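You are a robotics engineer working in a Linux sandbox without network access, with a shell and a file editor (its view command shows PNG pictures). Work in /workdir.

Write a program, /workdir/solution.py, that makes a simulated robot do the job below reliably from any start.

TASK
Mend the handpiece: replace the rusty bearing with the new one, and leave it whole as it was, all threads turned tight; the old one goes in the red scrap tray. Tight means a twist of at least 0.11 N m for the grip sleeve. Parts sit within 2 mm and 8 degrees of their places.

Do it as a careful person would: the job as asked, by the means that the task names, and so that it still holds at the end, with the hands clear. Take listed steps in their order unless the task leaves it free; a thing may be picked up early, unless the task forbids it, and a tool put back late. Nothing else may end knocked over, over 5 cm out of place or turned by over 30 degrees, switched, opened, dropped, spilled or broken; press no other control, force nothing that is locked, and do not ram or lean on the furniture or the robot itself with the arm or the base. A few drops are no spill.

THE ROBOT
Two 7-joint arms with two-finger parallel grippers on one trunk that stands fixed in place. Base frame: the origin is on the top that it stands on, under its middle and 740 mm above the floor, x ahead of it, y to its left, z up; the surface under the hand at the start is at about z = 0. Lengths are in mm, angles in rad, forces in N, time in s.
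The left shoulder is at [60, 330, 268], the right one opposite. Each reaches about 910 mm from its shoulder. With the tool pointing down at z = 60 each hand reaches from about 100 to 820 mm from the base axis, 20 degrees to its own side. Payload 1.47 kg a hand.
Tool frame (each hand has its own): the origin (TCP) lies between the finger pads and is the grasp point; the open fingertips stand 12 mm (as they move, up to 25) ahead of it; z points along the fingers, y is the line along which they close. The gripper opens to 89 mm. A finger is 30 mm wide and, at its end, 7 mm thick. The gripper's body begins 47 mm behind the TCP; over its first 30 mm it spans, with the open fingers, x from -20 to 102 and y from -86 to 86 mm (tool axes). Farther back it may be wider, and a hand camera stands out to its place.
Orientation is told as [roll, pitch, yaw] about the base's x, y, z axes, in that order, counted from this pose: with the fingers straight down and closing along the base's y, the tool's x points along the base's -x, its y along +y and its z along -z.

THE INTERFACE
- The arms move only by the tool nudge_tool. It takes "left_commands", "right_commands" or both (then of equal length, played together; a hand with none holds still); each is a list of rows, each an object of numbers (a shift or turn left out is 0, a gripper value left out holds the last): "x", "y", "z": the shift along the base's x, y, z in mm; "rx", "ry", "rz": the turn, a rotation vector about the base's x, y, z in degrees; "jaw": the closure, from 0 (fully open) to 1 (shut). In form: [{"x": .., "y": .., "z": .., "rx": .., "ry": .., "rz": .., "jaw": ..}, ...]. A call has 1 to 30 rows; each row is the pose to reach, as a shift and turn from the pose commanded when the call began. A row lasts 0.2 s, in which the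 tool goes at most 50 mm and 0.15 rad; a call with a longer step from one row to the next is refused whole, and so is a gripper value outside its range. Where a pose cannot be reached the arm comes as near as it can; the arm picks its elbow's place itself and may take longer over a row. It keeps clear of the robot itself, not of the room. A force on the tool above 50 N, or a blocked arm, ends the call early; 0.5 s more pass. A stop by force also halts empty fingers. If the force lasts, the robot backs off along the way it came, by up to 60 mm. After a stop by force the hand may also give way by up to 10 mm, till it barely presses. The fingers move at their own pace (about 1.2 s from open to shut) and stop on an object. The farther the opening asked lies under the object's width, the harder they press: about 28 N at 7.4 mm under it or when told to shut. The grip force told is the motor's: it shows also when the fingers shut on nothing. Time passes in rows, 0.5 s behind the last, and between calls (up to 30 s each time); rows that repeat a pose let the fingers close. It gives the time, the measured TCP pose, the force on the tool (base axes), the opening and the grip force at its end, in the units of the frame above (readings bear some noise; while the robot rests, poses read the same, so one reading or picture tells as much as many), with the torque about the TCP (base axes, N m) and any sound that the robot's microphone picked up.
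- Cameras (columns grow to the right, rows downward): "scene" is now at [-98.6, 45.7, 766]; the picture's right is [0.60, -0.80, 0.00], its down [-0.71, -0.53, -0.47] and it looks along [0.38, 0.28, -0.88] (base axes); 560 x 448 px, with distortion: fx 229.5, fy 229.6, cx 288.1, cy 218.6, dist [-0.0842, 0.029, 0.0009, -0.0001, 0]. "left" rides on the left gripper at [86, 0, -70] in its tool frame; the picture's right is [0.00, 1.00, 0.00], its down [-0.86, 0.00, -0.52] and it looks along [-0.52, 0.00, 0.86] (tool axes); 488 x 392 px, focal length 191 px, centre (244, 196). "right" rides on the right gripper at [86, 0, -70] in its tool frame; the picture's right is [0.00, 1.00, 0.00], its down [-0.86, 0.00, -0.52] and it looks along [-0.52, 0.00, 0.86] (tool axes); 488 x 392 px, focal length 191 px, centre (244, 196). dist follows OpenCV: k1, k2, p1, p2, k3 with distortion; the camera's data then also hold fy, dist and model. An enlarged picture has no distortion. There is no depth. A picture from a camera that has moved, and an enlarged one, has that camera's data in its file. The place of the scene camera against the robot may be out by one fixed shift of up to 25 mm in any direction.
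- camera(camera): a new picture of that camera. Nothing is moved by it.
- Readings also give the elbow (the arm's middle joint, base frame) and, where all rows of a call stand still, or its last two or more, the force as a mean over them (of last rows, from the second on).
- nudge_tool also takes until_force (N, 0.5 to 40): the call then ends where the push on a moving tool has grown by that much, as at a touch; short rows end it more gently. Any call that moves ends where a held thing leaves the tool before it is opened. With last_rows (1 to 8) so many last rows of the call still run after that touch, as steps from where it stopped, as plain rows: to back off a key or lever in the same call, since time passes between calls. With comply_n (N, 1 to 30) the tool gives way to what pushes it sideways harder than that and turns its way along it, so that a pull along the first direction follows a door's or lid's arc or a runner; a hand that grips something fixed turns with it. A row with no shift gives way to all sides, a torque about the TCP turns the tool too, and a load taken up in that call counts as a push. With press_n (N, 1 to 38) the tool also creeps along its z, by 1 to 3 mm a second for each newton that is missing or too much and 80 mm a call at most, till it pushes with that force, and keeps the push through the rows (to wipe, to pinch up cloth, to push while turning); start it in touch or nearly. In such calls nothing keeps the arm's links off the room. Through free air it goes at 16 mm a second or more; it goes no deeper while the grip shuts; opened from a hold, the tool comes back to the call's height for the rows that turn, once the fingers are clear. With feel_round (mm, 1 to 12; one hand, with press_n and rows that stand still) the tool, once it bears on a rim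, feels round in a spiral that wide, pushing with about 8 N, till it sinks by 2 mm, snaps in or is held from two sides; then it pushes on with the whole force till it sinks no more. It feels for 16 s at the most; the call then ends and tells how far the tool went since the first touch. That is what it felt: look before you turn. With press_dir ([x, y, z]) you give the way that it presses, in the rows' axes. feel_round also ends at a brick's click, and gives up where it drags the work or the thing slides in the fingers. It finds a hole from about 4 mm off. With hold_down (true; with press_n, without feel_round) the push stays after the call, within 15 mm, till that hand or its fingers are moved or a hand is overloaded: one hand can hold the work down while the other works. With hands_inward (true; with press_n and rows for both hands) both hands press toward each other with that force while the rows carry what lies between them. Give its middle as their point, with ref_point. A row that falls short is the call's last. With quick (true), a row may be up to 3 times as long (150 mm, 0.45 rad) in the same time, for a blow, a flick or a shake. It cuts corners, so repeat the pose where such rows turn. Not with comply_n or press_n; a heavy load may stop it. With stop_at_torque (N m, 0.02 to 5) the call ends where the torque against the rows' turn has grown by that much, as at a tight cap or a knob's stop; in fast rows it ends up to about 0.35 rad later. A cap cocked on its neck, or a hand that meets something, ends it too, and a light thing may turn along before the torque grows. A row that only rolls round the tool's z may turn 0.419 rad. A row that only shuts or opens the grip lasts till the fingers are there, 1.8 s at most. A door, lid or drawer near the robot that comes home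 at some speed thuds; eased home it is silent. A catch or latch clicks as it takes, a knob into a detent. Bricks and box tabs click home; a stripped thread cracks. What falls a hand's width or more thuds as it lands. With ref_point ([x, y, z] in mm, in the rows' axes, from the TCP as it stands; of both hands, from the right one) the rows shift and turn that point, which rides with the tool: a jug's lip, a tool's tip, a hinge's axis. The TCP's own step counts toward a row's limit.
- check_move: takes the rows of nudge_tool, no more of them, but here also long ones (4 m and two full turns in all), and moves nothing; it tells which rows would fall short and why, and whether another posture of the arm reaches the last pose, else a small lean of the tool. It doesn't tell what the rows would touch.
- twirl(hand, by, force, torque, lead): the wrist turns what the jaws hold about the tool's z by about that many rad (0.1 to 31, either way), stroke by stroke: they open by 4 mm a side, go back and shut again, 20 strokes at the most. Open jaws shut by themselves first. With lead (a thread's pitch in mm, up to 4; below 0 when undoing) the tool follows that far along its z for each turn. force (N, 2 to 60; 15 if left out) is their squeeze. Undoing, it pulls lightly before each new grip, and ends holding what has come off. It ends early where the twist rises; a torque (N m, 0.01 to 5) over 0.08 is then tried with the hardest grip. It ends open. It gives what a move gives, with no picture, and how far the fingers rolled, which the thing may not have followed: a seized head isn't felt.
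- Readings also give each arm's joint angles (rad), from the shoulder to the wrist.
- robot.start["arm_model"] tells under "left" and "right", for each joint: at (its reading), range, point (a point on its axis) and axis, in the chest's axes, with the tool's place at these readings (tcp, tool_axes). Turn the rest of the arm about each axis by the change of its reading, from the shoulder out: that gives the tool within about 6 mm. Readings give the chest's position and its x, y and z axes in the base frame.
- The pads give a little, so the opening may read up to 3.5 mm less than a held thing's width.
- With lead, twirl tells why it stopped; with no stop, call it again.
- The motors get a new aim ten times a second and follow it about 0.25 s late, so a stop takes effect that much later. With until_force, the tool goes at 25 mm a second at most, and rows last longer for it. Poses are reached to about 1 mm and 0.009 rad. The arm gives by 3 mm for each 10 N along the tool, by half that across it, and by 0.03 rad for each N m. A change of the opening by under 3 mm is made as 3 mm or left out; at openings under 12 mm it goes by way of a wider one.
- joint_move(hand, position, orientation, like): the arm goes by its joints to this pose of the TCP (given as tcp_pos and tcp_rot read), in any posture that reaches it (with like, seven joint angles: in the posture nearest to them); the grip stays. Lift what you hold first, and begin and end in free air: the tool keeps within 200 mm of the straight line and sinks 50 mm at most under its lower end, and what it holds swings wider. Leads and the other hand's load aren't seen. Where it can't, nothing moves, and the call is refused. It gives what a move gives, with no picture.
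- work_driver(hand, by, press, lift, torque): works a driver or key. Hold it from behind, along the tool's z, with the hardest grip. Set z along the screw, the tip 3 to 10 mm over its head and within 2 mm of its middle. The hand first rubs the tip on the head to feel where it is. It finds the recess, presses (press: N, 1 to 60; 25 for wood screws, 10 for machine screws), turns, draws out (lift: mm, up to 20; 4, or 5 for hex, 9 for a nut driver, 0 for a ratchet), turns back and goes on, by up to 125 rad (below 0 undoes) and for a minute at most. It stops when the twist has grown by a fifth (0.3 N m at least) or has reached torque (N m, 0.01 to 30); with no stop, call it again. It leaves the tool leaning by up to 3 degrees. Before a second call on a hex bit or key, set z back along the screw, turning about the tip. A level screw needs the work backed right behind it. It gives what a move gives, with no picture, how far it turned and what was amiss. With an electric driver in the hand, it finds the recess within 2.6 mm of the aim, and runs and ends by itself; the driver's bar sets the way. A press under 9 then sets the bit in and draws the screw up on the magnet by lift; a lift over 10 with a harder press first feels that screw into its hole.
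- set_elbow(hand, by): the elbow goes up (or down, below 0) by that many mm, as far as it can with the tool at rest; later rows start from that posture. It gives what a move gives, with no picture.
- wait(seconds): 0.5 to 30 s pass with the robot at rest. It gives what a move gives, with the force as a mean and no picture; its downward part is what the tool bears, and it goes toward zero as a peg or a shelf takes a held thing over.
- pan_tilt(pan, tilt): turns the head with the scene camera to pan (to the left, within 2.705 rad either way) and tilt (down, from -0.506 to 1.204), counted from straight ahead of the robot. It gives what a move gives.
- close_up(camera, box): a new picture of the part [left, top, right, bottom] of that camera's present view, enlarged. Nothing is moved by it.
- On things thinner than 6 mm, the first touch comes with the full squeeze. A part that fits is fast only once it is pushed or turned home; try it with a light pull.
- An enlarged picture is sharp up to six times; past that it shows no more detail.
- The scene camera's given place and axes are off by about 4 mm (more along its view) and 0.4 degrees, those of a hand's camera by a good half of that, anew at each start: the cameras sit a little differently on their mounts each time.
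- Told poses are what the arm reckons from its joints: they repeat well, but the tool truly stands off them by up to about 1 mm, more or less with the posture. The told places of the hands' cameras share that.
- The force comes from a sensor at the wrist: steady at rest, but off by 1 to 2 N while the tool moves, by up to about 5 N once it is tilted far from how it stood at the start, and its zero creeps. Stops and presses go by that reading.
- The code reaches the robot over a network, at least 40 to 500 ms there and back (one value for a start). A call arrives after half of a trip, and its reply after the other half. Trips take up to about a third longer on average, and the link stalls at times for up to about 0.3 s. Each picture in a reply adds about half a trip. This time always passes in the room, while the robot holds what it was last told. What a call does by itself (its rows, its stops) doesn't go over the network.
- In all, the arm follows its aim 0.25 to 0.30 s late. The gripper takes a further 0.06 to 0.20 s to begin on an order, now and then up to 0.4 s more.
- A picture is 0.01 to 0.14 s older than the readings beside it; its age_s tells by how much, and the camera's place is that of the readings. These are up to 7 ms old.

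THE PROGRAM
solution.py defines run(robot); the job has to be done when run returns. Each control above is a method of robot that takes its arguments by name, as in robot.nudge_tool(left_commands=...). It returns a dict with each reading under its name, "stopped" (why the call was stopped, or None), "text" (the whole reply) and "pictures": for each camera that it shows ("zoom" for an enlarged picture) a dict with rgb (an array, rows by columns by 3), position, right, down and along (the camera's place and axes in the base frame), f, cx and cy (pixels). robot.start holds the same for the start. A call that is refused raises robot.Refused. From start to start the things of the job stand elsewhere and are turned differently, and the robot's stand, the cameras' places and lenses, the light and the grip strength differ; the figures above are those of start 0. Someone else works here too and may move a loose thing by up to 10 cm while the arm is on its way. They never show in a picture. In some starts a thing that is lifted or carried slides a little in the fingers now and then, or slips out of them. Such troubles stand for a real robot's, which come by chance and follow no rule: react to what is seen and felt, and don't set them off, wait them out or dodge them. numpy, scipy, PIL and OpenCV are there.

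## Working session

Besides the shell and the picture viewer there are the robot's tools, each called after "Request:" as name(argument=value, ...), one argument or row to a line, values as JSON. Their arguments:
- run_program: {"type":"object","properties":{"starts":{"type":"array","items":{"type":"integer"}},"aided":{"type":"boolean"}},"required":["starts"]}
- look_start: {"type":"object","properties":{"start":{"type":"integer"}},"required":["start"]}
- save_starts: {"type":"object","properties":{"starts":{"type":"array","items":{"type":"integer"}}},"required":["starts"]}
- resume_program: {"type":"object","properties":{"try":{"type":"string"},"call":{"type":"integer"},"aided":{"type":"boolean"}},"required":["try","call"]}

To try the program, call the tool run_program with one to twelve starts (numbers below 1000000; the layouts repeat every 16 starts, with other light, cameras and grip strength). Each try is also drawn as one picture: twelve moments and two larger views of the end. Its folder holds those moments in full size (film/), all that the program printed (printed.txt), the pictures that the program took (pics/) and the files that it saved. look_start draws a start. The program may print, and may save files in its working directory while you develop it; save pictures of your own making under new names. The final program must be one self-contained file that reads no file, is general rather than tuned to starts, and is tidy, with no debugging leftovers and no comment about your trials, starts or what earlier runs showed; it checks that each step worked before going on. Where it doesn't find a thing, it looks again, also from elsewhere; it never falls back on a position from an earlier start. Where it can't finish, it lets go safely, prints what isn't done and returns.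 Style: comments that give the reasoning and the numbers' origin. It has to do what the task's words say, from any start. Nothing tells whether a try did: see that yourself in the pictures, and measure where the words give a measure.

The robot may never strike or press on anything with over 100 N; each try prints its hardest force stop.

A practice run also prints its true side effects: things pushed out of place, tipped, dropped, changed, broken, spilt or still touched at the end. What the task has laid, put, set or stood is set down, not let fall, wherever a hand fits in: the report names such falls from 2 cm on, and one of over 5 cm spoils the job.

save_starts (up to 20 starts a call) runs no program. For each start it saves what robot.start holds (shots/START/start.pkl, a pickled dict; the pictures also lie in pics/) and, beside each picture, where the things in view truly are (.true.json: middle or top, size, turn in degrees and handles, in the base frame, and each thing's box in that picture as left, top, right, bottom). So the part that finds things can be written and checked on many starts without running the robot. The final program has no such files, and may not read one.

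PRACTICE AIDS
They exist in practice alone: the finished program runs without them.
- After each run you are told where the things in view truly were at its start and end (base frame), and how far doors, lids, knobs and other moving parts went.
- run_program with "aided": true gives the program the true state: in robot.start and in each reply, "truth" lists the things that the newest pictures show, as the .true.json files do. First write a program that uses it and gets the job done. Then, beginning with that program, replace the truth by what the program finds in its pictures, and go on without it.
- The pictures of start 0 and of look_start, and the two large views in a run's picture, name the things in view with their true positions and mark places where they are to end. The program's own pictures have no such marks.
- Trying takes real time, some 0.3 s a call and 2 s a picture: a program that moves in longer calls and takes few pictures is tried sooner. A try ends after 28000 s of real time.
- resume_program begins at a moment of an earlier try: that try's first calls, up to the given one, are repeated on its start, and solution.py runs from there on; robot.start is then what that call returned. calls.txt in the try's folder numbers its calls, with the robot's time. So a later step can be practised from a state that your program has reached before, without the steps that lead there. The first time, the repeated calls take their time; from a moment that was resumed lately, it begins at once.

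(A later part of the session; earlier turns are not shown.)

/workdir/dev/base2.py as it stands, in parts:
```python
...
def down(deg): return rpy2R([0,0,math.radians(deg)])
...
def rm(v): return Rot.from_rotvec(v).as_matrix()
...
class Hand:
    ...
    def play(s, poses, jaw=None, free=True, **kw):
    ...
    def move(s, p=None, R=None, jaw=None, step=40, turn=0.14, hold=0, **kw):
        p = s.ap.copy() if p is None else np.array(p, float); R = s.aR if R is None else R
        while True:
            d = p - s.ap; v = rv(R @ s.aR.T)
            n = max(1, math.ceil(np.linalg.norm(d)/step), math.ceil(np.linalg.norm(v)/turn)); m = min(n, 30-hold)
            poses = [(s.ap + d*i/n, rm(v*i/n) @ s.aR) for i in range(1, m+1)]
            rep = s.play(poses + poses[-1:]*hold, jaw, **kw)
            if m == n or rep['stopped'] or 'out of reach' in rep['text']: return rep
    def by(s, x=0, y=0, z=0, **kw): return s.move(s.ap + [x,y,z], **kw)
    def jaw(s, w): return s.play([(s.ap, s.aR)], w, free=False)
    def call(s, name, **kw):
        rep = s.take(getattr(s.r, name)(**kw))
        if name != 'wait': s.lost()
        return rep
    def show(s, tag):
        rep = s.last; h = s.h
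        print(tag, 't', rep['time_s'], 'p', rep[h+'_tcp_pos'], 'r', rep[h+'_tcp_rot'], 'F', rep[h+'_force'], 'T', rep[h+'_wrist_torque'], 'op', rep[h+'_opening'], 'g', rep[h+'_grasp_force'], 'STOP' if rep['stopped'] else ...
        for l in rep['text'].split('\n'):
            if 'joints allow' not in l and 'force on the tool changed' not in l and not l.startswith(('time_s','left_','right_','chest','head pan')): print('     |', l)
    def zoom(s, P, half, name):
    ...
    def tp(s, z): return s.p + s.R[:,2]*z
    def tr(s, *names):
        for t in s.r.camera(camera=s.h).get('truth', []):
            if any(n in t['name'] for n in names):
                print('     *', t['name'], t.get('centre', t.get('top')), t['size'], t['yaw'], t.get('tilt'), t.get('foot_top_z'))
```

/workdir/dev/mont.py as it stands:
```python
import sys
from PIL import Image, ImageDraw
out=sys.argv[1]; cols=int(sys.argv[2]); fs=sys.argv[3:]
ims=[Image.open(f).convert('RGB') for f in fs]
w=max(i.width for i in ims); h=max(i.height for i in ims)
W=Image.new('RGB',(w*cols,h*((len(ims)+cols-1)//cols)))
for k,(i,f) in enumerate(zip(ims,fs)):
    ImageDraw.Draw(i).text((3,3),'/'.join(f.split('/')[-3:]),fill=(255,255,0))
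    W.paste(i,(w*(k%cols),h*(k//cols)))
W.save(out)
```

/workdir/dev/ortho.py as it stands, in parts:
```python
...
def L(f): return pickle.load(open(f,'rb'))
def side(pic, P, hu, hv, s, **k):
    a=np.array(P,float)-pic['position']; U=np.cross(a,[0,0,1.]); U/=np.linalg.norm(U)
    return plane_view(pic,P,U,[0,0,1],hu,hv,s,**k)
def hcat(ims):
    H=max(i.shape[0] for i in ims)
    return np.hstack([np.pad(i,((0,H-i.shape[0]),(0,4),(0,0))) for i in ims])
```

```bash
cd /workdir; cat dev/base2.py > solution.py; cat >> solution.py <<'EOF'
def run(robot):
    a = Hand(robot, 'right'); R=down(-90)
    a.move([265,172,230],R); a.zoom([265,172,160],33,'d0'); a.zoom(a.tp(20),33,'d1')
    a.move([350,110,230]); a.move([350,110,32]); a.move([350,110,22],step=1,until_force=2); a.show('cap down')
    a.jaw(26); a.by(z=25); a.zoom([350,110,5],33,'d2'); a.tr('cap')
    a.move([350,110,220],jaw=40); a.move([265,172,220]); a.move([265,172,128]); a.zoom([265,172,130],60,'d3')
    a.jaw(0); a.show('grip')
    for i in range(5):
        a.move(R=rm([0,0,0.03])@a.aR, turn=0.03, hold=2, free=False); a.show('ccw')
    for i in range(3):
        a.move(R=rm([0,0,0.5])@a.aR, turn=0.1, hold=2, free=False); a.show('ccw')
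    a.tr('sleeve')
    for i in range(2):
        a.call('twirl', hand='right', by=-20, force=20, lead=-1.5); a.show('twirl')
        a.tr('sleeve')
        if a.g>3: break
EOF
```

```text
(no output)
```

Request:
resume_program(
  try="runs/013_start0",
  call=97,
  aided=true,
)

```text
start 0: the program ran to its end; ended at 226 s after 28 calls; force stops 0; side effects: hp grip is still touched; picture: runs/014_start0/film.png
truly, at the start (base frame, mm): new bearing middle [158.0, 237.0, 21.0], turned -82.0 degrees; trimming bur middle [265.0, 172.0, 169.0], turned -90.0 degrees; grip sleeve middle [265.0, 172.0, 118.0], turned -90.0 degrees; dust cap middle [265.0, 172.0, 156.0], turned -90.0 degrees; scrap top [225.0, 88.0, 4.0], turned -18.0 degrees; red scrap tray middle [225.0, 88.0, 10.0], turned -18.0 degrees; yellow lower cast middle [249.0, -57.0, 17.0], turned -90.0 degrees; handpiece leaflet middle [584.0, 172.0, 133.0], turned -90.0 degrees
truly, at the end (base frame, mm): new bearing middle [158.0, 237.0, 21.0], turned -82.0 degrees; trimming bur middle [197.0, 220.0, 36.0], turned -89.0 degrees; grip sleeve middle [265.0, 172.0, 126.0], turned 74.0 degrees; dust cap middle [350.0, 109.0, 5.0], turned -91.0 degrees; scrap top [225.0, 88.0, 4.0], turned -18.0 degrees; red scrap tray middle [225.0, 88.0, 10.0], turned -18.0 degrees; parts board middle [177.0, 218.0, 13.0], turned -82.0 degrees; yellow lower cast middle [249.0, -57.0, 17.0], turned -90.0 degrees; handpiece leaflet middle [584.0, 172.0, 133.0], turned -90.0 degrees; upper articulator frame middle [403.0, -100.0, 10.0], turned -90.0 degrees; black mounting plate middle [250.0, -152.0, 7.0], turned -90.0 degrees
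cap down t 113.2 p [350.3, 110.0, 25.6] r [0.0, 0.0, -1.576] F [-0.1, 0.1, -0.2] T [0.0, -0.01, 0.0] op 12.4 g 28.2 STOP
     * dust cap [350.0, 109.0, 5.0] [13.0, 13.0, 10.0] -91.0 0 [0.0, 10.0]
grip t 121.2 p [265.5, 171.8, 127.8] r [0.0, 0.0, -1.576] F [0.5, 0.3, -0.2] T [-0.03, -0.03, 0.01] op 22.9 g 28.3 
ccw t 122.6 p [265.5, 171.8, 127.8] r [-0.002, 0.0, -1.552] F [0.5, -0.1, -0.3] T [0.02, 0.08, -0.16] op 22.9 g 27.8 
ccw t 124.0 p [265.5, 171.7, 127.8] r [-0.002, 0.0, -1.522] F [0.0, 0.0, -0.2] T [0.0, 0.03, -0.2] op 22.9 g 27.6 
ccw t 125.2 p [265.5, 171.7, 127.8] r [-0.002, 0.0, -1.492] F [0.1, -0.2, -0.2] T [0.04, 0.03, -0.17] op 22.9 g 28.3 
ccw t 126.6 p [265.5, 171.7, 127.9] r [-0.002, 0.0, -1.459] F [0.2, 0.3, 0.1] T [-0.03, 0.05, -0.15] op 22.9 g 28.4 
ccw t 127.8 p [265.5, 171.7, 127.9] r [-0.002, 0.0, -1.43] F [0.0, -0.1, 0.2] T [0.03, 0.0, -0.16] op 22.9 g 28.0 
ccw t 130.0 p [265.5, 171.8, 127.9] r [-0.002, -0.002, -0.925] F [0.4, -0.2, 0.3] T [0.03, 0.03, 0.0] op 22.9 g 28.2 
ccw t 132.2 p [265.6, 171.8, 128.0] r [-0.002, -0.002, -0.422] F [0.3, 0.2, 0.0] T [-0.02, 0.03, -0.01] op 22.9 g 27.8 
ccw t 134.2 p [265.6, 171.9, 128.1] r [-0.002, -0.002, 0.079] F [0.1, 0.1, -0.3] T [-0.01, 0.03, 0.01] op 22.9 g 27.7 
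     * grip sleeve [265.0, 172.0, 118.0] [25.0, 24.0, 64.0] 4.0 0 [86.0, 150.0]
twirl t 208.4 p [265.3, 172.3, 131.6] r [-0.012, 0.009, 1.292] F [0.0, -0.1, 0.0] T [0.02, 0.01, 0.0] op 34.7 g 0.0 
     | fingers rolled: -16.93
     | strokes: 6
     * grip sleeve [265.0, 172.0, 121.0] [25.0, 24.0, 64.0] -107.0 0 [89.0, 153.0]
twirl t 225.8 p [264.9, 172.1, 137.3] r [-0.012, 0.007, 1.293] F [-0.1, 0.3, -0.6] T [-0.05, -0.01, -0.02] op 22.9 g 28.2 STOP
     | fingers rolled: -3.142
     | strokes: 2
     | stopped: it has come off its thread and is still held
     * grip sleeve [265.0, 172.0, 126.0] [25.0, 24.0, 64.0] 74.0 1 [94.0, 159.0]
```

```bash
cd /workdir; cat dev/base2.py > solution.py; cat >> solution.py <<'EOF'
def run(robot):
    a = Hand(robot, 'right'); R=down(74)
    a.by(z=40, step=5, until_force=5); a.show('lift')
    a.by(z=50, step=5, until_force=5); a.show('lift')
    a.tr('sleeve','spacer','bearing')
    a.move([265,172,240],down(0)); a.move(R=down(-90)); R=down(-90)
    a.zoom(a.tp(20),60,'e0')
    a.move([350,190,240]); a.move([350,190,55]); a.move([350,190,35],step=1,until_force=2); a.show('sleeve down')
    a.tr('sleeve')
    a.jaw(40); a.by(z=60); a.zoom([350,190,32],60,'e1'); a.tr('sleeve')
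    a.move([350,190,220],jaw=40); a.move([265,172,205]); a.zoom([265,172,140],40,'e2')
    a.move([265,172,165]); a.zoom([265,172,130],50,'e3');a.move([265,172,220])
    a.move([265,60,220], down(-20)); a.move(R=down(0)); 
    Rs = rm([0,-0.8,0]) @ down(0)
    a.move([215,100,240]); a.move([215,100,200], rm([0,0,0.8])@Rs); a.show('side')
    a.move([215,122,160]);a.show('side')
    a.zoom([265,172,140],40,'e4'); a.zoom([265,172,95],40,'e5'); a.zoom([350,190,32],45,'e6'); a.zoom([350,110,5],33,'e7')
    a.tr('sleeve','spacer','bearing','ring')
    print([t['name'] for t in robot.camera(camera='right')['truth']])
EOF
```

```text
(no output)
```

Request:
resume_program(
  try="runs/014_start0",
  call=125,
  aided=true,
)

```text
start 0: the program ran to its end; ended at 259 s after 31 calls; force stops 0; side effects: none; picture: runs/015_start0/film.png
truly, at the start (base frame, mm): new bearing middle [158.0, 237.0, 21.0], turned -82.0 degrees; trimming bur middle [265.0, 172.0, 169.0], turned -90.0 degrees; grip sleeve middle [265.0, 172.0, 118.0], turned -90.0 degrees; dust cap middle [265.0, 172.0, 156.0], turned -90.0 degrees; scrap top [225.0, 88.0, 4.0], turned -18.0 degrees; red scrap tray middle [225.0, 88.0, 10.0], turned -18.0 degrees; yellow lower cast middle [249.0, -57.0, 17.0], turned -90.0 degrees; handpiece leaflet middle [584.0, 172.0, 133.0], turned -90.0 degrees
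truly, at the end (base frame, mm): new bearing middle [158.0, 237.0, 21.0], turned -82.0 degrees; brass collar middle [265.0, 172.0, 133.0], turned -90.0 degrees; trimming bur middle [197.0, 220.0, 36.0], turned -89.0 degrees; grip sleeve middle [350.0, 190.0, 32.0], turned -90.0 degrees; dust cap middle [350.0, 109.0, 5.0], turned -91.0 degrees; rusty bearing middle [265.0, 172.0, 127.0], turned -90.0 degrees; scrap top [225.0, 88.0, 4.0], turned -18.0 degrees; red scrap tray middle [225.0, 88.0, 10.0], turned -18.0 degrees; parts board middle [177.0, 218.0, 13.0], turned -82.0 degrees; upper articulator frame middle [403.0, -100.0, 10.0], turned -90.0 degrees; handpiece leaflet middle [584.0, 172.0, 133.0], turned -90.0 degrees
lift t 228.1 p [264.6, 172.9, 177.6] r [-0.012, 0.007, 1.295] F [-0.1, 0.0, -0.6] T [0.0, -0.03, 0.01] op 22.9 g 27.4 
lift t 230.7 p [264.9, 172.4, 226.8] r [-0.012, 0.009, 1.293] F [-0.3, -0.3, -0.7] T [0.04, -0.05, 0.0] op 22.9 g 28.3 
     * new bearing [158.0, 237.0, 21.0] [13.0, 12.0, 5.0] -82.0 0 [18.0, 23.0]
     * grip sleeve [265.0, 172.0, 216.0] [25.0, 24.0, 64.0] 74.0 1 [184.0, 248.0]
     * rusty bearing [265.0, 172.0, 127.0] [13.0, 12.0, 5.0] -90.0 0 [124.0, 129.0]
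sleeve down t 242.9 p [350.0, 190.1, 43.0] r [-0.002, 0.0, -1.567] F [0.0, -0.3, 0.1] T [0.07, 0.0, 0.0] op 22.9 g 27.8 STOP
     * grip sleeve [350.0, 190.0, 32.0] [25.0, 24.0, 64.0] -90.0 0 [0.0, 64.0]
     * grip sleeve [350.0, 190.0, 32.0] [25.0, 24.0, 64.0] -90.0 0 [0.0, 64.0]
side t 257.6 p [215.1, 100.5, 200.6] r [0.0, -0.803, 0.801] F [-2.1, 1.1, 0.8] T [-0.18, -0.16, -0.24] op 39.6 g 0.2 
side t 258.6 p [215.1, 122.3, 159.6] r [0.002, -0.803, 0.796] F [-1.6, 1.6, 0.7] T [-0.22, -0.12, -0.25] op 39.6 g 0.1 
     * new bearing [158.0, 237.0, 21.0] [13.0, 12.0, 5.0] -82.0 0 [18.0, 23.0]
     * grip sleeve [350.0, 190.0, 32.0] [25.0, 24.0, 64.0] -90.0 0 [0.0, 64.0]
     * rusty bearing [265.0, 172.0, 127.0] [13.0, 12.0, 5.0] -90.0 0 [124.0, 129.0]
['new bearing', 'brass collar', 'trimming bur', 'grip sleeve', 'dust cap', 'rusty bearing', 'scrap', 'red scrap tray', 'parts board', 'yellow lower cast', 'black mounting plate', 'upper articulator frame', 'handpiece leaflet', 'lower articulator frame']
```

```bash
cd /workdir; cat > /tmp/a.py <<'EOF'
from ortho import *
D='runs/015_start0/'
ims=[side(L(D+'e4.pkl'),[265,172,140],15,26,14,grid=5,gain=1.5),side(L(D+'e5.pkl'),[265,172,100],18,26,14,grid=5,gain=1.5),
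side(L(D+'e6.pkl'),[350,190,32],18,36,10,grid=4,gain=1.5),side(L('runs/004_start0/a1.pkl'),[265,172,172],12,26,14,grid=2,gain=1.5), side(L('runs/004_start0/a2.pkl'),[265,172,118],16,36,10,grid=4,gain=2)]
top=hcat(ims)
bot=hcat([cv2.imread(D+n+'.png') for n in ('e0','e1','e2','e3')])
W=max(top.shape[1],bot.shape[1])
cv2.imwrite('pics/m.png',np.vstack([np.pad(i,((0,0),(0,W-i.shape[1]),(0,0))) for i in (top,bot)]))
EOF
./py /tmp/a.py
```

```text
(no output)
```

View /workdir/pics/m.png

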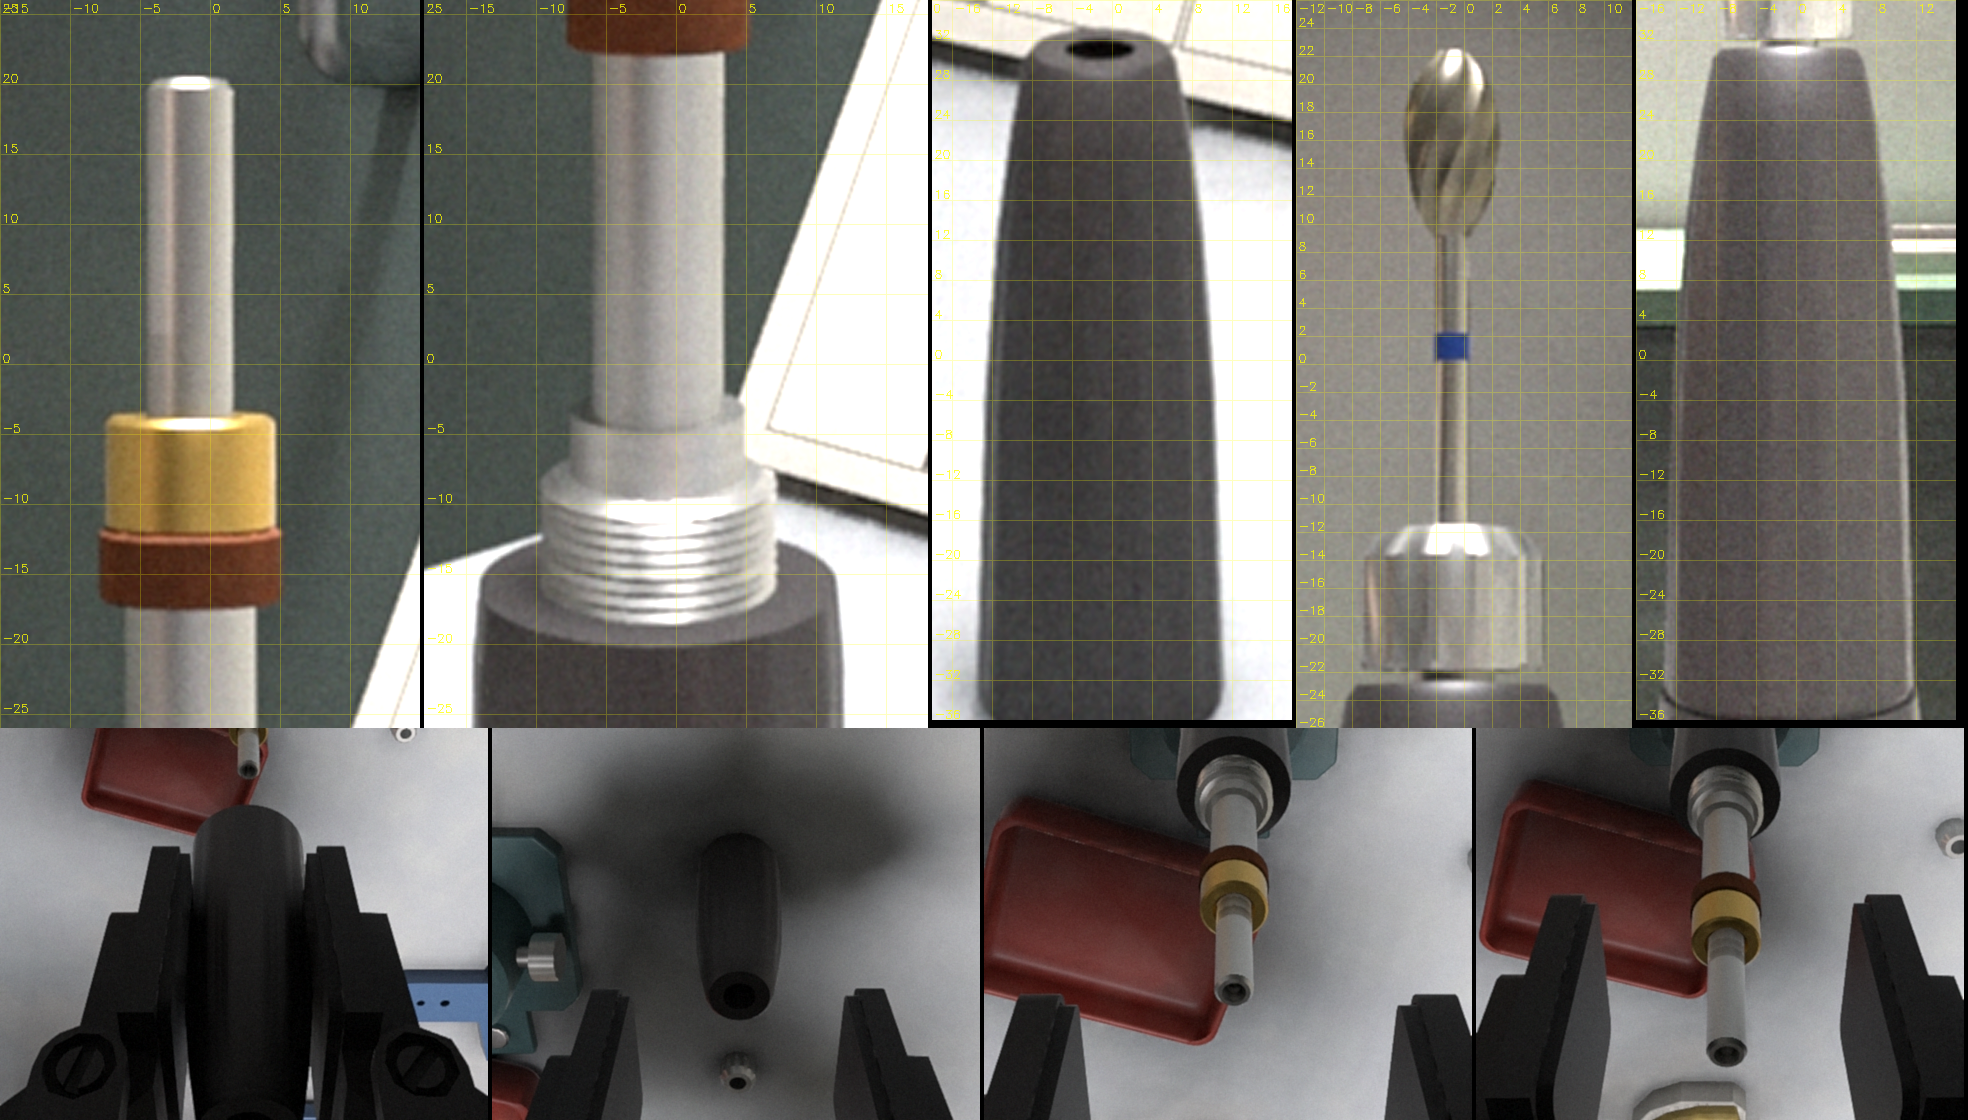

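```bash
cd /workdir; cat >> dev/base2.py <<'EOF'
def pull(a, zmax, tag='pull', sgn=1, n=20):
    z0 = a.p[2]
    for i in range(n):
        f = a.F
        k = 0.2 if np.hypot(f[0], f[1]) > 1 else 0
        a.by(x=k*f[0], y=k*f[1], z=sgn*1.0, step=1, hold=2, free=False); a.show(tag)
        if abs(a.p[2]-z0) > zmax or abs(a.F[2]) > 28: break
EOF
cat dev/base2.py > solution.py; cat >> solution.py <<'EOF'
def run(robot):
    a = Hand(robot, 'right'); R=down(-90)
    a.move([215,100,240]); a.move([265,100,240],down(0)); a.move([265,172,220],R,jaw=24)
    a.move([265,172,155.5]); a.jaw(0); a.show('collar')
    pull(a,2); a.by(z=45,step=5,until_force=5); a.show('up'); a.tr('collar','rusty'); a.zoom(a.tp(20),33,'g0')
    a.move([350,50,220]); a.move([350,50,35]); a.move([350,50,20],step=1,until_force=2); a.show('collar down'); a.jaw(24); a.by(z=20); a.zoom([350,50,4],33,'g1'); a.tr('collar')
    a.move([350,50,220]); a.move([265,172,220]); a.move([265,172,175]); a.zoom([265,172,135],33,'g2'); a.move([265,172,146]); a.jaw(0); a.show('rusty')
    pull(a,2); a.by(z=50,step=5,until_force=5); a.show('up'); a.tr('rusty'); a.zoom(a.tp(20),33,'g3')
    a.move([225,80,220]); a.move([225,80,40]); a.move([225,80,20],step=1,until_force=2); a.show('tray'); a.tr('rusty'); a.jaw(24); a.by(z=20); a.zoom([225,80,5],50,'g4'); a.tr('rusty')
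    a.move([225,80,220]); a.move([158,237,220]); a.show('over'); a.move([158,237,60]); a.show('over'); a.zoom([158,237,21],33,'g5'); a.move([158,237,40],until_force=3); a.jaw(0); a.show('new')
    pull(a,2); a.by(z=20,step=5,until_force=5); a.show('up'); a.tr('new'); a.zoom(a.tp(20),33,'g6')
    a.move([158,237,220]); a.move([265,172,220]); a.move([265,172,190]); a.zoom(a.tp(25),33,'g7')
EOF
```

```text
(no output)
```

Request:
resume_program(
  try="runs/015_start0",
  call=156,
  aided=true,
)

```text
start 0: the program ran to its end; ended at 329 s after 57 calls; force stops 0; side effects: hp bearing is still touched; picture: runs/016_start0/film.png
truly, at the start (base frame, mm): new bearing middle [158.0, 237.0, 21.0], turned -82.0 degrees; trimming bur middle [265.0, 172.0, 169.0], turned -90.0 degrees; grip sleeve middle [265.0, 172.0, 118.0], turned -90.0 degrees; dust cap middle [265.0, 172.0, 156.0], turned -90.0 degrees; scrap top [225.0, 88.0, 4.0], turned -18.0 degrees; red scrap tray middle [225.0, 88.0, 10.0], turned -18.0 degrees; yellow lower cast middle [249.0, -57.0, 17.0], turned -90.0 degrees; handpiece leaflet middle [584.0, 172.0, 133.0], turned -90.0 degrees
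truly, at the end (base frame, mm): new bearing middle [265.0, 172.0, 172.0], turned -82.0 degrees; brass collar middle [350.0, 50.0, 4.0], turned -91.0 degrees; trimming bur middle [197.0, 220.0, 36.0], turned -89.0 degrees; grip sleeve middle [350.0, 190.0, 32.0], turned -90.0 degrees; dust cap middle [350.0, 109.0, 5.0], turned -91.0 degrees; rusty bearing middle [225.0, 80.0, 7.0], turned -90.0 degrees; scrap top [225.0, 88.0, 4.0], turned -18.0 degrees; red scrap tray middle [225.0, 88.0, 10.0], turned -18.0 degrees; parts board middle [177.0, 218.0, 13.0], turned -82.0 degrees; yellow lower cast middle [249.0, -57.0, 17.0], turned -90.0 degrees; handpiece leaflet middle [584.0, 172.0, 133.0], turned -90.0 degrees; upper articulator frame middle [403.0, -100.0, 10.0], turned -90.0 degrees; black mounting plate middle [250.0, -152.0, 7.0], turned -90.0 degrees
, 8.0] -91.0 0 [177.0, 185.0]
     * rusty bearing [265.0, 172.0, 127.0] [13.0, 12.0, 5.0] -90.0 0 [124.0, 129.0]
collar down t 281.5 p [349.7, 50.4, 26.1] r [0.0, 0.002, -1.574] F [-0.1, 0.0, 0.5] T [0.01, -0.02, 0.0] op 11.5 g 27.7 STOP
     * brass collar [350.0, 50.0, 4.0] [12.0, 11.0, 8.0] -91.0 0 [0.0, 8.0]
rusty t 290.9 p [265.3, 171.9, 145.6] r [0.0, 0.0, -1.572] F [-1.6, -0.1, -0.1] T [-0.02, -0.04, 0.0] op 12.4 g 27.9 
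pull t 292.3 p [265.3, 171.9, 145.6] r [0.0, 0.002, -1.572] F [-1.0, 2.9, 0.1] T [0.06, -0.01, -0.01] op 12.4 g 28.4 
pull t 293.7 p [265.3, 171.9, 145.6] r [0.0, 0.0, -1.574] F [-0.1, 1.6, -3.2] T [0.01, -0.03, -0.01] op 12.4 g 27.8 
pull t 295.1 p [265.3, 171.9, 145.6] r [0.0, 0.0, -1.574] F [0.1, 1.6, -6.5] T [0.04, -0.05, -0.01] op 12.4 g 27.9 
pull t 296.5 p [265.1, 172.0, 145.9] r [0.0, -0.002, -1.574] F [1.6, -1.4, -8.3] T [-0.05, -0.06, -0.01] op 12.4 g 27.5 
pull t 297.9 p [265.2, 172.3, 147.3] r [-0.002, -0.002, -1.573] F [-1.3, -1.7, -9.1] T [0.02, -0.01, 0.0] op 12.4 g 27.7 
pull t 299.2 p [265.2, 172.0, 148.6] r [0.0, 0.0, -1.574] F [-0.5, 0.2, -11.1] T [0.03, -0.08, -0.01] op 12.4 g 28.2 
up t 302.6 p [265.0, 172.1, 201.9] r [0.0, 0.0, -1.574] F [-0.4, -0.2, -0.6] T [0.03, -0.06, -0.01] op 12.4 g 28.1 
     * rusty bearing [265.0, 172.0, 183.0] [13.0, 12.0, 5.0] -90.0 0 [180.0, 185.0]
tray t 309.0 p [225.0, 80.0, 29.2] r [0.0, 0.0, -1.574] F [-0.3, -0.4, 0.0] T [0.07, -0.03, 0.0] op 12.4 g 28.5 STOP
     * rusty bearing [225.0, 80.0, 10.0] [13.0, 12.0, 5.0] -90.0 0 [7.0, 12.0]
     * rusty bearing [225.0, 80.0, 7.0] [13.0, 12.0, 5.0] -90.0 0 [4.0, 9.0]
over t 314.9 p [158.0, 237.3, 219.8] r [0.0, -0.002, -1.574] F [-0.2, 0.0, -0.3] T [0.01, -0.03, 0.0] op 24.5 g 0.0 
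over t 316.4 p [157.0, 237.4, 60.0] r [0.0, 0.0, -1.573] F [0.0, -0.1, 0.0] T [0.01, 0.0, -0.01] op 24.5 g 0.2 
new t 319.4 p [157.9, 236.7, 39.4] r [0.0, 0.0, -1.573] F [0.0, -0.2, -0.3] T [0.03, -0.01, -0.01] op 12.8 g 27.7 
pull t 320.6 p [157.8, 236.9, 40.4] r [0.0, 0.0, -1.574] F [-0.3, -0.1, -0.4] T [0.03, -0.03, 0.01] op 12.8 g 28.6 
pull t 321.8 p [158.0, 236.7, 41.3] r [0.0, 0.0, -1.574] F [-0.3, 0.3, -0.4] T [-0.05, -0.04, 0.01] op 12.8 g 27.8 
pull t 323.0 p [158.0, 236.8, 42.4] r [0.0, 0.0, -1.574] F [-0.2, -0.3, 0.0] T [0.04, -0.03, 0.0] op 12.8 g 27.2 
up t 324.4 p [158.1, 237.1, 63.1] r [0.0, 0.0, -1.573] F [-0.7, -0.2, -0.1] T [0.03, -0.11, 0.0] op 12.8 g 28.0 
     * new bearing [158.0, 237.0, 44.0] [13.0, 12.0, 5.0] -82.0 0 [41.0, 46.0]
```

```bash
cd /workdir/runs/016_start0; head -12 printed.txt | cut -c1-150; python3 ../../dev/mont.py /workdir/pics/m.png 4 g?.png; tail -2 calls.txt
```

```text
collar t 269.1 p [264.9, 171.8, 155.2] r [0.001, 0.002, -1.574] F [0.3, 0.1, 0.0] T [-0.03, -0.05, 0.0] op 11.5 g 27.8 
pull t 270.3 p [264.8, 171.8, 156.4] r [0.001, 0.002, -1.574] F [-0.2, 0.0, -0.2] T [-0.01, -0.06, 0.0] op 11.5 g 28.1 
pull t 271.5 p [264.9, 171.8, 157.2] r [0.001, 0.002, -1.574] F [-0.3, -0.1, -0.3] T [0.02, -0.05, -0.01] op 11.5 g 27.5 
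pull t 272.7 p [264.9, 171.8, 158.1] r [0.0, 0.002, -1.574] F [-0.2, -0.2, -0.4] T [0.04, -0.03, 0.0] op 11.5 g 27.5 
up t 275.1 p [264.5, 171.7, 203.5] r [0.0, 0.002, -1.574] F [0.1, -0.2, -0.5] T [0.03, 0.03, 0.0] op 11.5 g 27.8 
     * brass collar [264.0, 172.0, 181.0] [12.0, 11.0, 8.0] -91.0 0 [177.0, 185.0]
     * rusty bearing [265.0, 172.0, 127.0] [13.0, 12.0, 5.0] -90.0 0 [124.0, 129.0]
collar down t 281.5 p [349.7, 50.4, 26.1] r [0.0, 0.002, -1.574] F [-0.1, 0.0, 0.5] T [0.01, -0.02, 0.0] op 11.5 g 27.7 STOP
     * brass collar [350.0, 50.0, 4.0] [12.0, 11.0, 8.0] -91.0 0 [0.0, 8.0]
rusty t 290.9 p [265.3, 171.9, 145.6] r [0.0, 0.0, -1.572] F [-1.6, -0.1, -0.1] T [-0.02, -0.04, 0.0] op 12.4 g 27.9 
pull t 292.3 p [265.3, 171.9, 145.6] r [0.0, 0.002, -1.572] F [-1.0, 2.9, 0.1] T [0.06, -0.01, -0.01] op 12.4 g 28.4 
pull t 293.7 p [265.3, 171.9, 145.6] r [0.0, 0.0, -1.574] F [-0.1, 1.6, -3.2] T [0.01, -0.03, -0.01] op 12.4 g 27.8 
212 328.9 s nudge_tool
213 329.0 s close_up
```

View /workdir/pics/m.png

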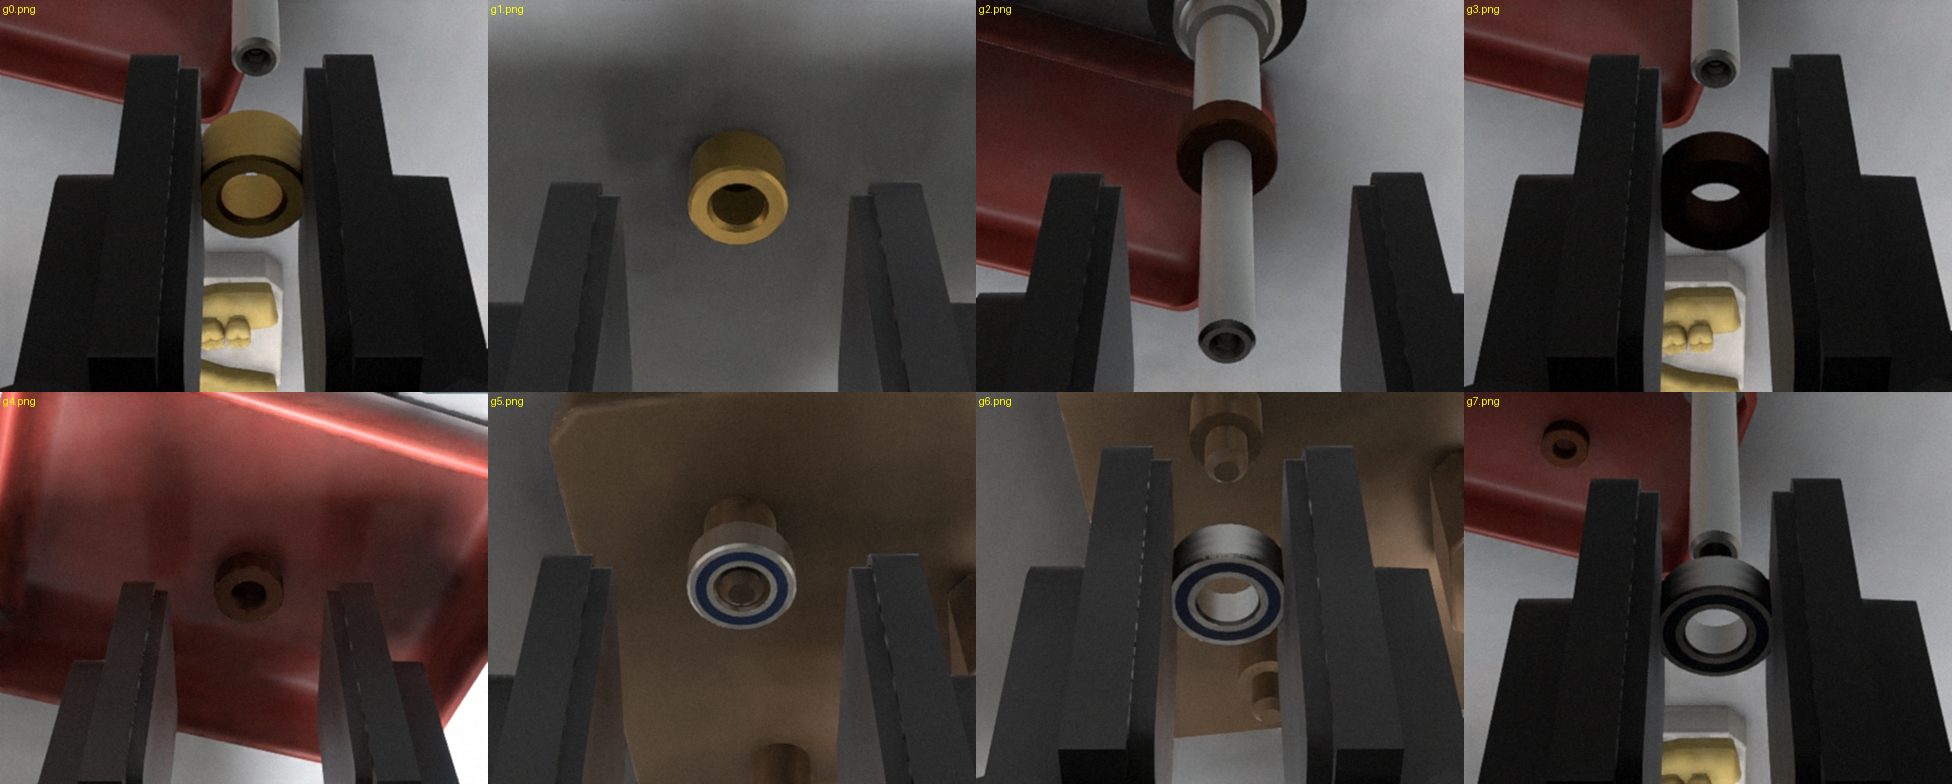

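```bash
cd /workdir; cat dev/base2.py > solution.py; cat >> solution.py <<'EOF'
def run(robot):
    a = Hand(robot, 'right'); R=down(-90)
    a.move([265,172,188],R); a.move([265,172,186],R)
    for dx,dy in ((0,0),(0.6,0),(1.2,0),(1.8,0),(-0.6,0),(-1.2,0),(-1.8,0),(0,0.6),(0,1.2),(0,1.8),(0,-0.6),(0,-1.2),(0,-1.8)):
        a.move([265+dx,172+dy,186]); a.move([265+dx,172+dy,177],step=0.5,until_force=3,free=False); a.show('try %s %s'%(dx,dy))
        a.move([265+dx,172+dy,186],step=3)
    a.tr('new')
    a.move([265,172,186]); a.move([265,172,140],step=2,until_force=3); a.show('down')
    pull(a,20,'push',-1,n=16)
    a.tr('new')
EOF
```

```text
(no output)
```

Request:
resume_program(
  try="runs/016_start0",
  call=213,
  aided=true,
)

```text
start 0: the program ran to its end; ended at 420 s after 61 calls; force stops 0; side effects: hp bearing is still touched; picture: runs/017_start0/film.png
truly, at the start (base frame, mm): new bearing middle [158.0, 237.0, 21.0], turned -82.0 degrees; trimming bur middle [265.0, 172.0, 169.0], turned -90.0 degrees; grip sleeve middle [265.0, 172.0, 118.0], turned -90.0 degrees; dust cap middle [265.0, 172.0, 156.0], turned -90.0 degrees; scrap top [225.0, 88.0, 4.0], turned -18.0 degrees; red scrap tray middle [225.0, 88.0, 10.0], turned -18.0 degrees; yellow lower cast middle [249.0, -57.0, 17.0], turned -90.0 degrees; handpiece leaflet middle [584.0, 172.0, 133.0], turned -90.0 degrees
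truly, at the end (base frame, mm): new bearing middle [265.0, 172.0, 160.0], turned -87.0 degrees; brass collar middle [350.0, 50.0, 4.0], turned -91.0 degrees; trimming bur middle [197.0, 220.0, 36.0], turned -89.0 degrees; grip sleeve middle [350.0, 190.0, 32.0], turned -90.0 degrees; dust cap middle [350.0, 109.0, 5.0], turned -91.0 degrees; rusty bearing middle [225.0, 80.0, 7.0], turned -90.0 degrees; scrap top [225.0, 88.0, 4.0], turned -18.0 degrees; red scrap tray middle [225.0, 88.0, 10.0], turned -18.0 degrees; parts board middle [177.0, 218.0, 13.0], turned -82.0 degrees; yellow lower cast middle [249.0, -57.0, 17.0], turned -90.0 degrees; handpiece leaflet middle [584.0, 172.0, 133.0], turned -90.0 degrees; upper articulator frame middle [403.0, -100.0, 10.0], turned -90.0 degrees; black mounting plate middle [250.0, -152.0, 7.0], turned -90.0 degrees
[0.07, -0.05, 0.0] op 12.8 g 28.5 STOP
try 0 -1.2 t 390.1 p [265.0, 171.1, 181.5] r [0.002, 0.004, -1.566] F [0.3, 0.6, 0.1] T [0.07, -0.02, 0.0] op 12.8 g 27.8 STOP
try 0 -1.8 t 395.1 p [264.4, 170.3, 182.2] r [0.002, 0.004, -1.566] F [-0.2, -0.6, 0.1] T [0.06, -0.03, 0.0] op 12.8 g 27.7 STOP
     * new bearing [264.0, 171.0, 168.0] [13.0, 12.0, 5.0] -83.0 0 [165.0, 170.0]
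down t 398.5 p [265.1, 171.7, 181.3] r [0.002, 0.004, -1.566] F [-0.2, -0.1, -0.2] T [0.06, -0.03, 0.0] op 12.8 g 27.7 STOP
push t 399.7 p [265.1, 171.7, 181.3] r [0.002, 0.004, -1.566] F [-0.4, -0.9, 1.8] T [0.02, -0.02, 0.0] op 12.8 g 28.3 
push t 400.9 p [265.1, 171.7, 181.2] r [0.002, 0.004, -1.566] F [-0.9, -1.9, 4.1] T [-0.01, -0.03, 0.01] op 12.8 g 28.0 
push t 402.3 p [265.1, 171.7, 181.2] r [0.004, 0.005, -1.566] F [0.1, -1.0, 4.8] T [0.01, -0.05, 0.01] op 12.8 g 27.7 
push t 403.7 p [265.0, 171.7, 181.2] r [0.004, 0.005, -1.566] F [-0.2, -2.1, 6.6] T [0.01, -0.05, 0.01] op 12.8 g 27.5 
push t 405.1 p [265.0, 171.8, 181.0] r [0.005, 0.007, -1.566] F [-0.5, -2.1, 7.6] T [-0.05, -0.05, 0.0] op 12.8 g 28.2 
push t 406.5 p [265.1, 171.8, 180.9] r [0.005, 0.009, -1.566] F [-1.4, -2.4, 9.8] T [-0.03, -0.03, 0.0] op 12.8 g 27.6 
push t 407.9 p [264.9, 171.8, 180.2] r [0.005, 0.01, -1.566] F [0.2, -0.8, 9.3] T [0.03, 0.0, 0.0] op 12.8 g 27.7 
push t 409.1 p [264.9, 171.8, 180.2] r [0.007, 0.011, -1.566] F [-0.1, -1.5, 11.0] T [-0.01, -0.02, 0.01] op 12.8 g 27.9 
push t 410.4 p [264.9, 171.8, 180.2] r [0.007, 0.011, -1.566] F [-0.4, -2.5, 12.7] T [-0.03, 0.01, 0.0] op 12.8 g 28.1 
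push t 411.8 p [264.9, 171.7, 180.2] r [0.007, 0.012, -1.564] F [-0.9, -1.5, 13.9] T [-0.03, 0.03, 0.01] op 12.8 g 28.2 
push t 413.2 p [264.9, 171.7, 180.2] r [0.009, 0.016, -1.566] F [0.3, -0.6, 15.1] T [0.02, 0.04, 0.02] op 12.8 g 28.0 
push t 414.4 p [264.9, 171.7, 180.1] r [0.009, 0.016, -1.566] F [-0.1, -1.4, 16.6] T [0.01, 0.03, 0.01] op 12.8 g 28.0 
push t 415.8 p [264.8, 171.7, 179.5] r [0.009, 0.016, -1.566] F [0.0, -1.2, 16.5] T [0.02, 0.02, 0.01] op 12.4 g 27.8 
push t 417.2 p [264.8, 171.7, 179.0] r [0.009, 0.016, -1.566] F [-0.1, -1.5, 17.5] T [-0.01, 0.04, 0.01] op 12.4 g 27.7 
push t 418.6 p [265.0, 171.8, 178.5] r [0.009, 0.017, -1.564] F [-0.8, -0.3, 17.6] T [0.04, 0.02, 0.01] op 12.4 g 28.0 
push t 419.8 p [264.9, 171.7, 177.8] r [0.009, 0.017, -1.564] F [-1.2, -0.7, 18.5] T [0.01, -0.01, 0.02] op 12.4 g 27.9 
     * new bearing [265.0, 172.0, 160.0] [13.0, 12.0, 5.0] -87.0 1 [158.0, 163.0]
```

```bash
cd /workdir/runs/017_start0; head -13 printed.txt | cut -c1-150
```

```text
try 0 0 t 335.1 p [265.2, 172.0, 181.6] r [0.0, 0.0, -1.565] F [0.2, 0.3, 0.4] T [0.01, 0.01, 0.01] op 12.8 g 27.5 STOP
try 0.6 0 t 340.1 p [266.1, 172.7, 182.4] r [0.0, 0.0, -1.566] F [-0.3, -0.3, 0.3] T [0.02, -0.01, 0.0] op 12.8 g 28.2 STOP
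try 1.2 0 t 344.8 p [265.7, 172.4, 182.2] r [0.0, 0.0, -1.566] F [-0.2, -0.8, 0.5] T [0.08, 0.01, 0.01] op 12.8 g 27.8 STOP
try 1.8 0 t 350.1 p [265.8, 172.1, 182.1] r [0.0, 0.0, -1.566] F [-0.6, -0.2, 0.0] T [0.02, -0.02, 0.01] op 12.8 g 28.5 STOP
try -0.6 0 t 355.5 p [264.8, 171.7, 181.5] r [0.0, 0.0, -1.564] F [0.2, -0.2, 0.1] T [0.08, -0.05, 0.01] op 12.8 g 27.8 STOP
try -1.2 0 t 360.3 p [263.6, 171.7, 182.6] r [0.0, 0.0, -1.566] F [-0.5, -0.7, 0.6] T [0.09, -0.05, 0.0] op 12.8 g 28.2 STOP
try -1.8 0 t 365.4 p [262.9, 172.3, 182.4] r [0.0, 0.0, -1.566] F [-0.1, -0.7, 0.6] T [0.08, 0.0, 0.01] op 12.8 g 27.4 STOP
try 0 0.6 t 370.6 p [264.8, 172.3, 181.6] r [0.0, 0.0, -1.566] F [0.1, 0.1, 0.1] T [0.01, -0.02, 0.0] op 12.8 g 27.8 STOP
try 0 1.2 t 375.4 p [264.3, 173.1, 182.5] r [0.0, 0.0, -1.566] F [-0.4, -0.4, 0.6] T [0.03, -0.04, 0.0] op 12.8 g 27.7 STOP
try 0 1.8 t 380.2 p [265.3, 173.6, 182.3] r [0.0, 0.0, -1.565] F [-0.6, -0.4, 0.5] T [0.04, -0.08, 0.0] op 12.8 g 27.8 STOP
try 0 -0.6 t 385.0 p [264.7, 171.6, 181.3] r [0.0, 0.0, -1.566] F [-0.1, -0.1, 0.1] T [0.07, -0.05, 0.0] op 12.8 g 28.5 STOP
try 0 -1.2 t 390.1 p [265.0, 171.1, 181.5] r [0.002, 0.004, -1.566] F [0.3, 0.6, 0.1] T [0.07, -0.02, 0.0] op 12.8 g 27.8 STOP
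try 0 -1.8 t 395.1 p [264.4, 170.3, 182.2] r [0.002, 0.004, -1.566] F [-0.2, -0.6, 0.1] T [0.06, -0.03, 0.0] op 12.8 g 27.7 STOP
```

```bash
cd /workdir; cat dev/base2.py > solution.py; cat >> solution.py <<'EOF'
def run(robot):
    a = Hand(robot, 'right'); R=down(-90)
    a.move([265,172,188],R); a.move([265,172,186],R)
    for yaw in (-98,-102,-106,-110,-114,-118,-122, -126):
        a.move([265,172,186],down(yaw)); a.move([265,172,186.5]); a.move([265,172,174],step=0.5,until_force=4,free=False); a.show('try %s'%yaw)
        a.move([265,172,186],step=3)
    a.tr('new')
    a.move([265,172,184],down(-98)); a.play([(a.ap,a.aR)]*5, press_n=10, feel_round=2); a.show('feel'); a.tr('new')
    a.play([(a.ap,a.aR)]*15, press_n=10, comply_n=1); a.show('press'); a.tr('new')
EOF
```

```text
(no output)
```

Request:
resume_program(
  try="runs/016_start0",
  call=213,
  aided=true,
)

```text
start 0: the program ran to its end; ended at 403 s after 40 calls; force stops 0; side effects: hp bearing is still touched; picture: runs/018_start0/film.png
truly, at the start (base frame, mm): new bearing middle [158.0, 237.0, 21.0], turned -82.0 degrees; trimming bur middle [265.0, 172.0, 169.0], turned -90.0 degrees; grip sleeve middle [265.0, 172.0, 118.0], turned -90.0 degrees; dust cap middle [265.0, 172.0, 156.0], turned -90.0 degrees; scrap top [225.0, 88.0, 4.0], turned -18.0 degrees; red scrap tray middle [225.0, 88.0, 10.0], turned -18.0 degrees; yellow lower cast middle [249.0, -57.0, 17.0], turned -90.0 degrees; handpiece leaflet middle [584.0, 172.0, 133.0], turned -90.0 degrees
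truly, at the end (base frame, mm): new bearing middle [265.0, 172.0, 160.0], turned -97.0 degrees; brass collar middle [350.0, 50.0, 4.0], turned -91.0 degrees; trimming bur middle [197.0, 220.0, 36.0], turned -89.0 degrees; grip sleeve middle [350.0, 190.0, 32.0], turned -90.0 degrees; dust cap middle [350.0, 109.0, 5.0], turned -91.0 degrees; rusty bearing middle [225.0, 80.0, 7.0], turned -90.0 degrees; scrap top [225.0, 88.0, 4.0], turned -18.0 degrees; red scrap tray middle [225.0, 88.0, 10.0], turned -18.0 degrees; parts board middle [177.0, 218.0, 13.0], turned -82.0 degrees; yellow lower cast middle [249.0, -57.0, 17.0], turned -90.0 degrees; handpiece leaflet middle [584.0, 172.0, 133.0], turned -90.0 degrees; upper articulator frame middle [403.0, -100.0, 10.0], turned -90.0 degrees; black mounting plate middle [250.0, -152.0, 7.0], turned -90.0 degrees
try -98 t 335.5 p [265.1, 171.9, 181.7] r [0.0, 0.0, -1.707] F [-0.2, -0.1, 0.0] T [0.01, -0.02, 0.01] op 12.8 g 28.4 STOP
try -102 t 342.0 p [265.4, 172.3, 181.6] r [0.0, 0.0, -1.777] F [0.1, 0.0, 0.4] T [0.06, 0.0, 0.0] op 12.8 g 28.7 STOP
try -106 t 348.3 p [265.5, 172.3, 181.6] r [0.0, 0.0, -1.855] F [-0.1, 0.1, 0.2] T [0.03, -0.01, 0.0] op 12.8 g 27.6 STOP
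try -110 t 354.6 p [265.4, 172.2, 181.7] r [0.0, 0.0, -1.92] F [0.0, 0.1, 0.2] T [0.04, -0.03, 0.01] op 12.8 g 28.2 STOP
try -114 t 360.9 p [265.0, 172.3, 181.4] r [0.0, 0.0, -1.988] F [0.1, -0.1, 0.5] T [0.06, 0.0, 0.01] op 12.8 g 27.7 STOP
try -118 t 367.2 p [265.2, 172.0, 181.4] r [-0.002, 0.0, -2.06] F [-0.3, 0.0, 0.3] T [0.05, -0.06, 0.0] op 12.8 g 28.0 STOP
try -122 t 373.5 p [265.1, 172.2, 181.5] r [-0.002, 0.0, -2.134] F [0.0, 0.2, 0.3] T [0.0, -0.02, -0.01] op 12.8 g 28.0 STOP
try -126 t 379.8 p [264.9, 171.7, 181.3] r [-0.002, 0.0, -2.199] F [0.1, 0.0, 0.4] T [0.05, -0.01, 0.02] op 12.8 g 28.2 STOP
     * new bearing [265.0, 172.0, 167.0] [13.0, 12.0, 5.0] -119.0 0 [165.0, 170.0]
feel t 399.5 p [265.3, 172.5, 179.0] r [0.004, 0.003, -1.694] F [0.0, -3.8, 7.8] T [-0.09, -0.06, -0.02] op 12.4 g 28.2 
     | the right tool went since the first touch: [0.0, 0.2, -2.6]
     * new bearing [265.0, 172.0, 160.0] [13.0, 12.0, 5.0] -96.0 2 [158.0, 163.0]
press t 403.2 p [265.3, 172.3, 178.9] r [0.002, 0.016, -1.705] F [-0.2, -1.1, 10.2] T [-0.01, -0.03, 0.01] op 12.4 g 28.0 
     * new bearing [265.0, 172.0, 160.0] [13.0, 12.0, 5.0] -97.0 1 [158.0, 163.0]
```

```bash
cd /workdir; grep -n " 29[0-2]\.[0-9] s" runs/016_start0/calls.txt; cat dev/base2.py > solution.py; cat >> solution.py <<'EOF'
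def go(a, dz, until, tag):
    out=[]
    for i in range(40):
        f = a.F
        k = 0.15 if np.hypot(f[0], f[1]) > 1 else 0
        a.by(x=k*f[0], y=k*f[1], z=dz, step=1, hold=2, free=False)
        out.append('%.1f:%.1f(%.0f)'%(a.p[2]-21.6, a.F[2], np.hypot(*a.F[:2])) + (' '+str(a.last.get('heard')) if a.last.get('heard') else ''))
        if (a.p[2]-until)*dz > 0 or abs(a.F[2])>19: break
    print(tag, ' '.join(out))
def run(robot):
    a = Hand(robot, 'right'); R=down(-90)
    go(a, 1.5, 175, 'up')
    go(a, -1.5, 140, 'down')
    a.tr('rusty')
    go(a, 2, 185, 'up')
    go(a, -1, 170, 'down')
    a.tr('rusty')
EOF
```

```text
180:180 290.9 s nudge_tool
181:181 292.3 s nudge_tool
```

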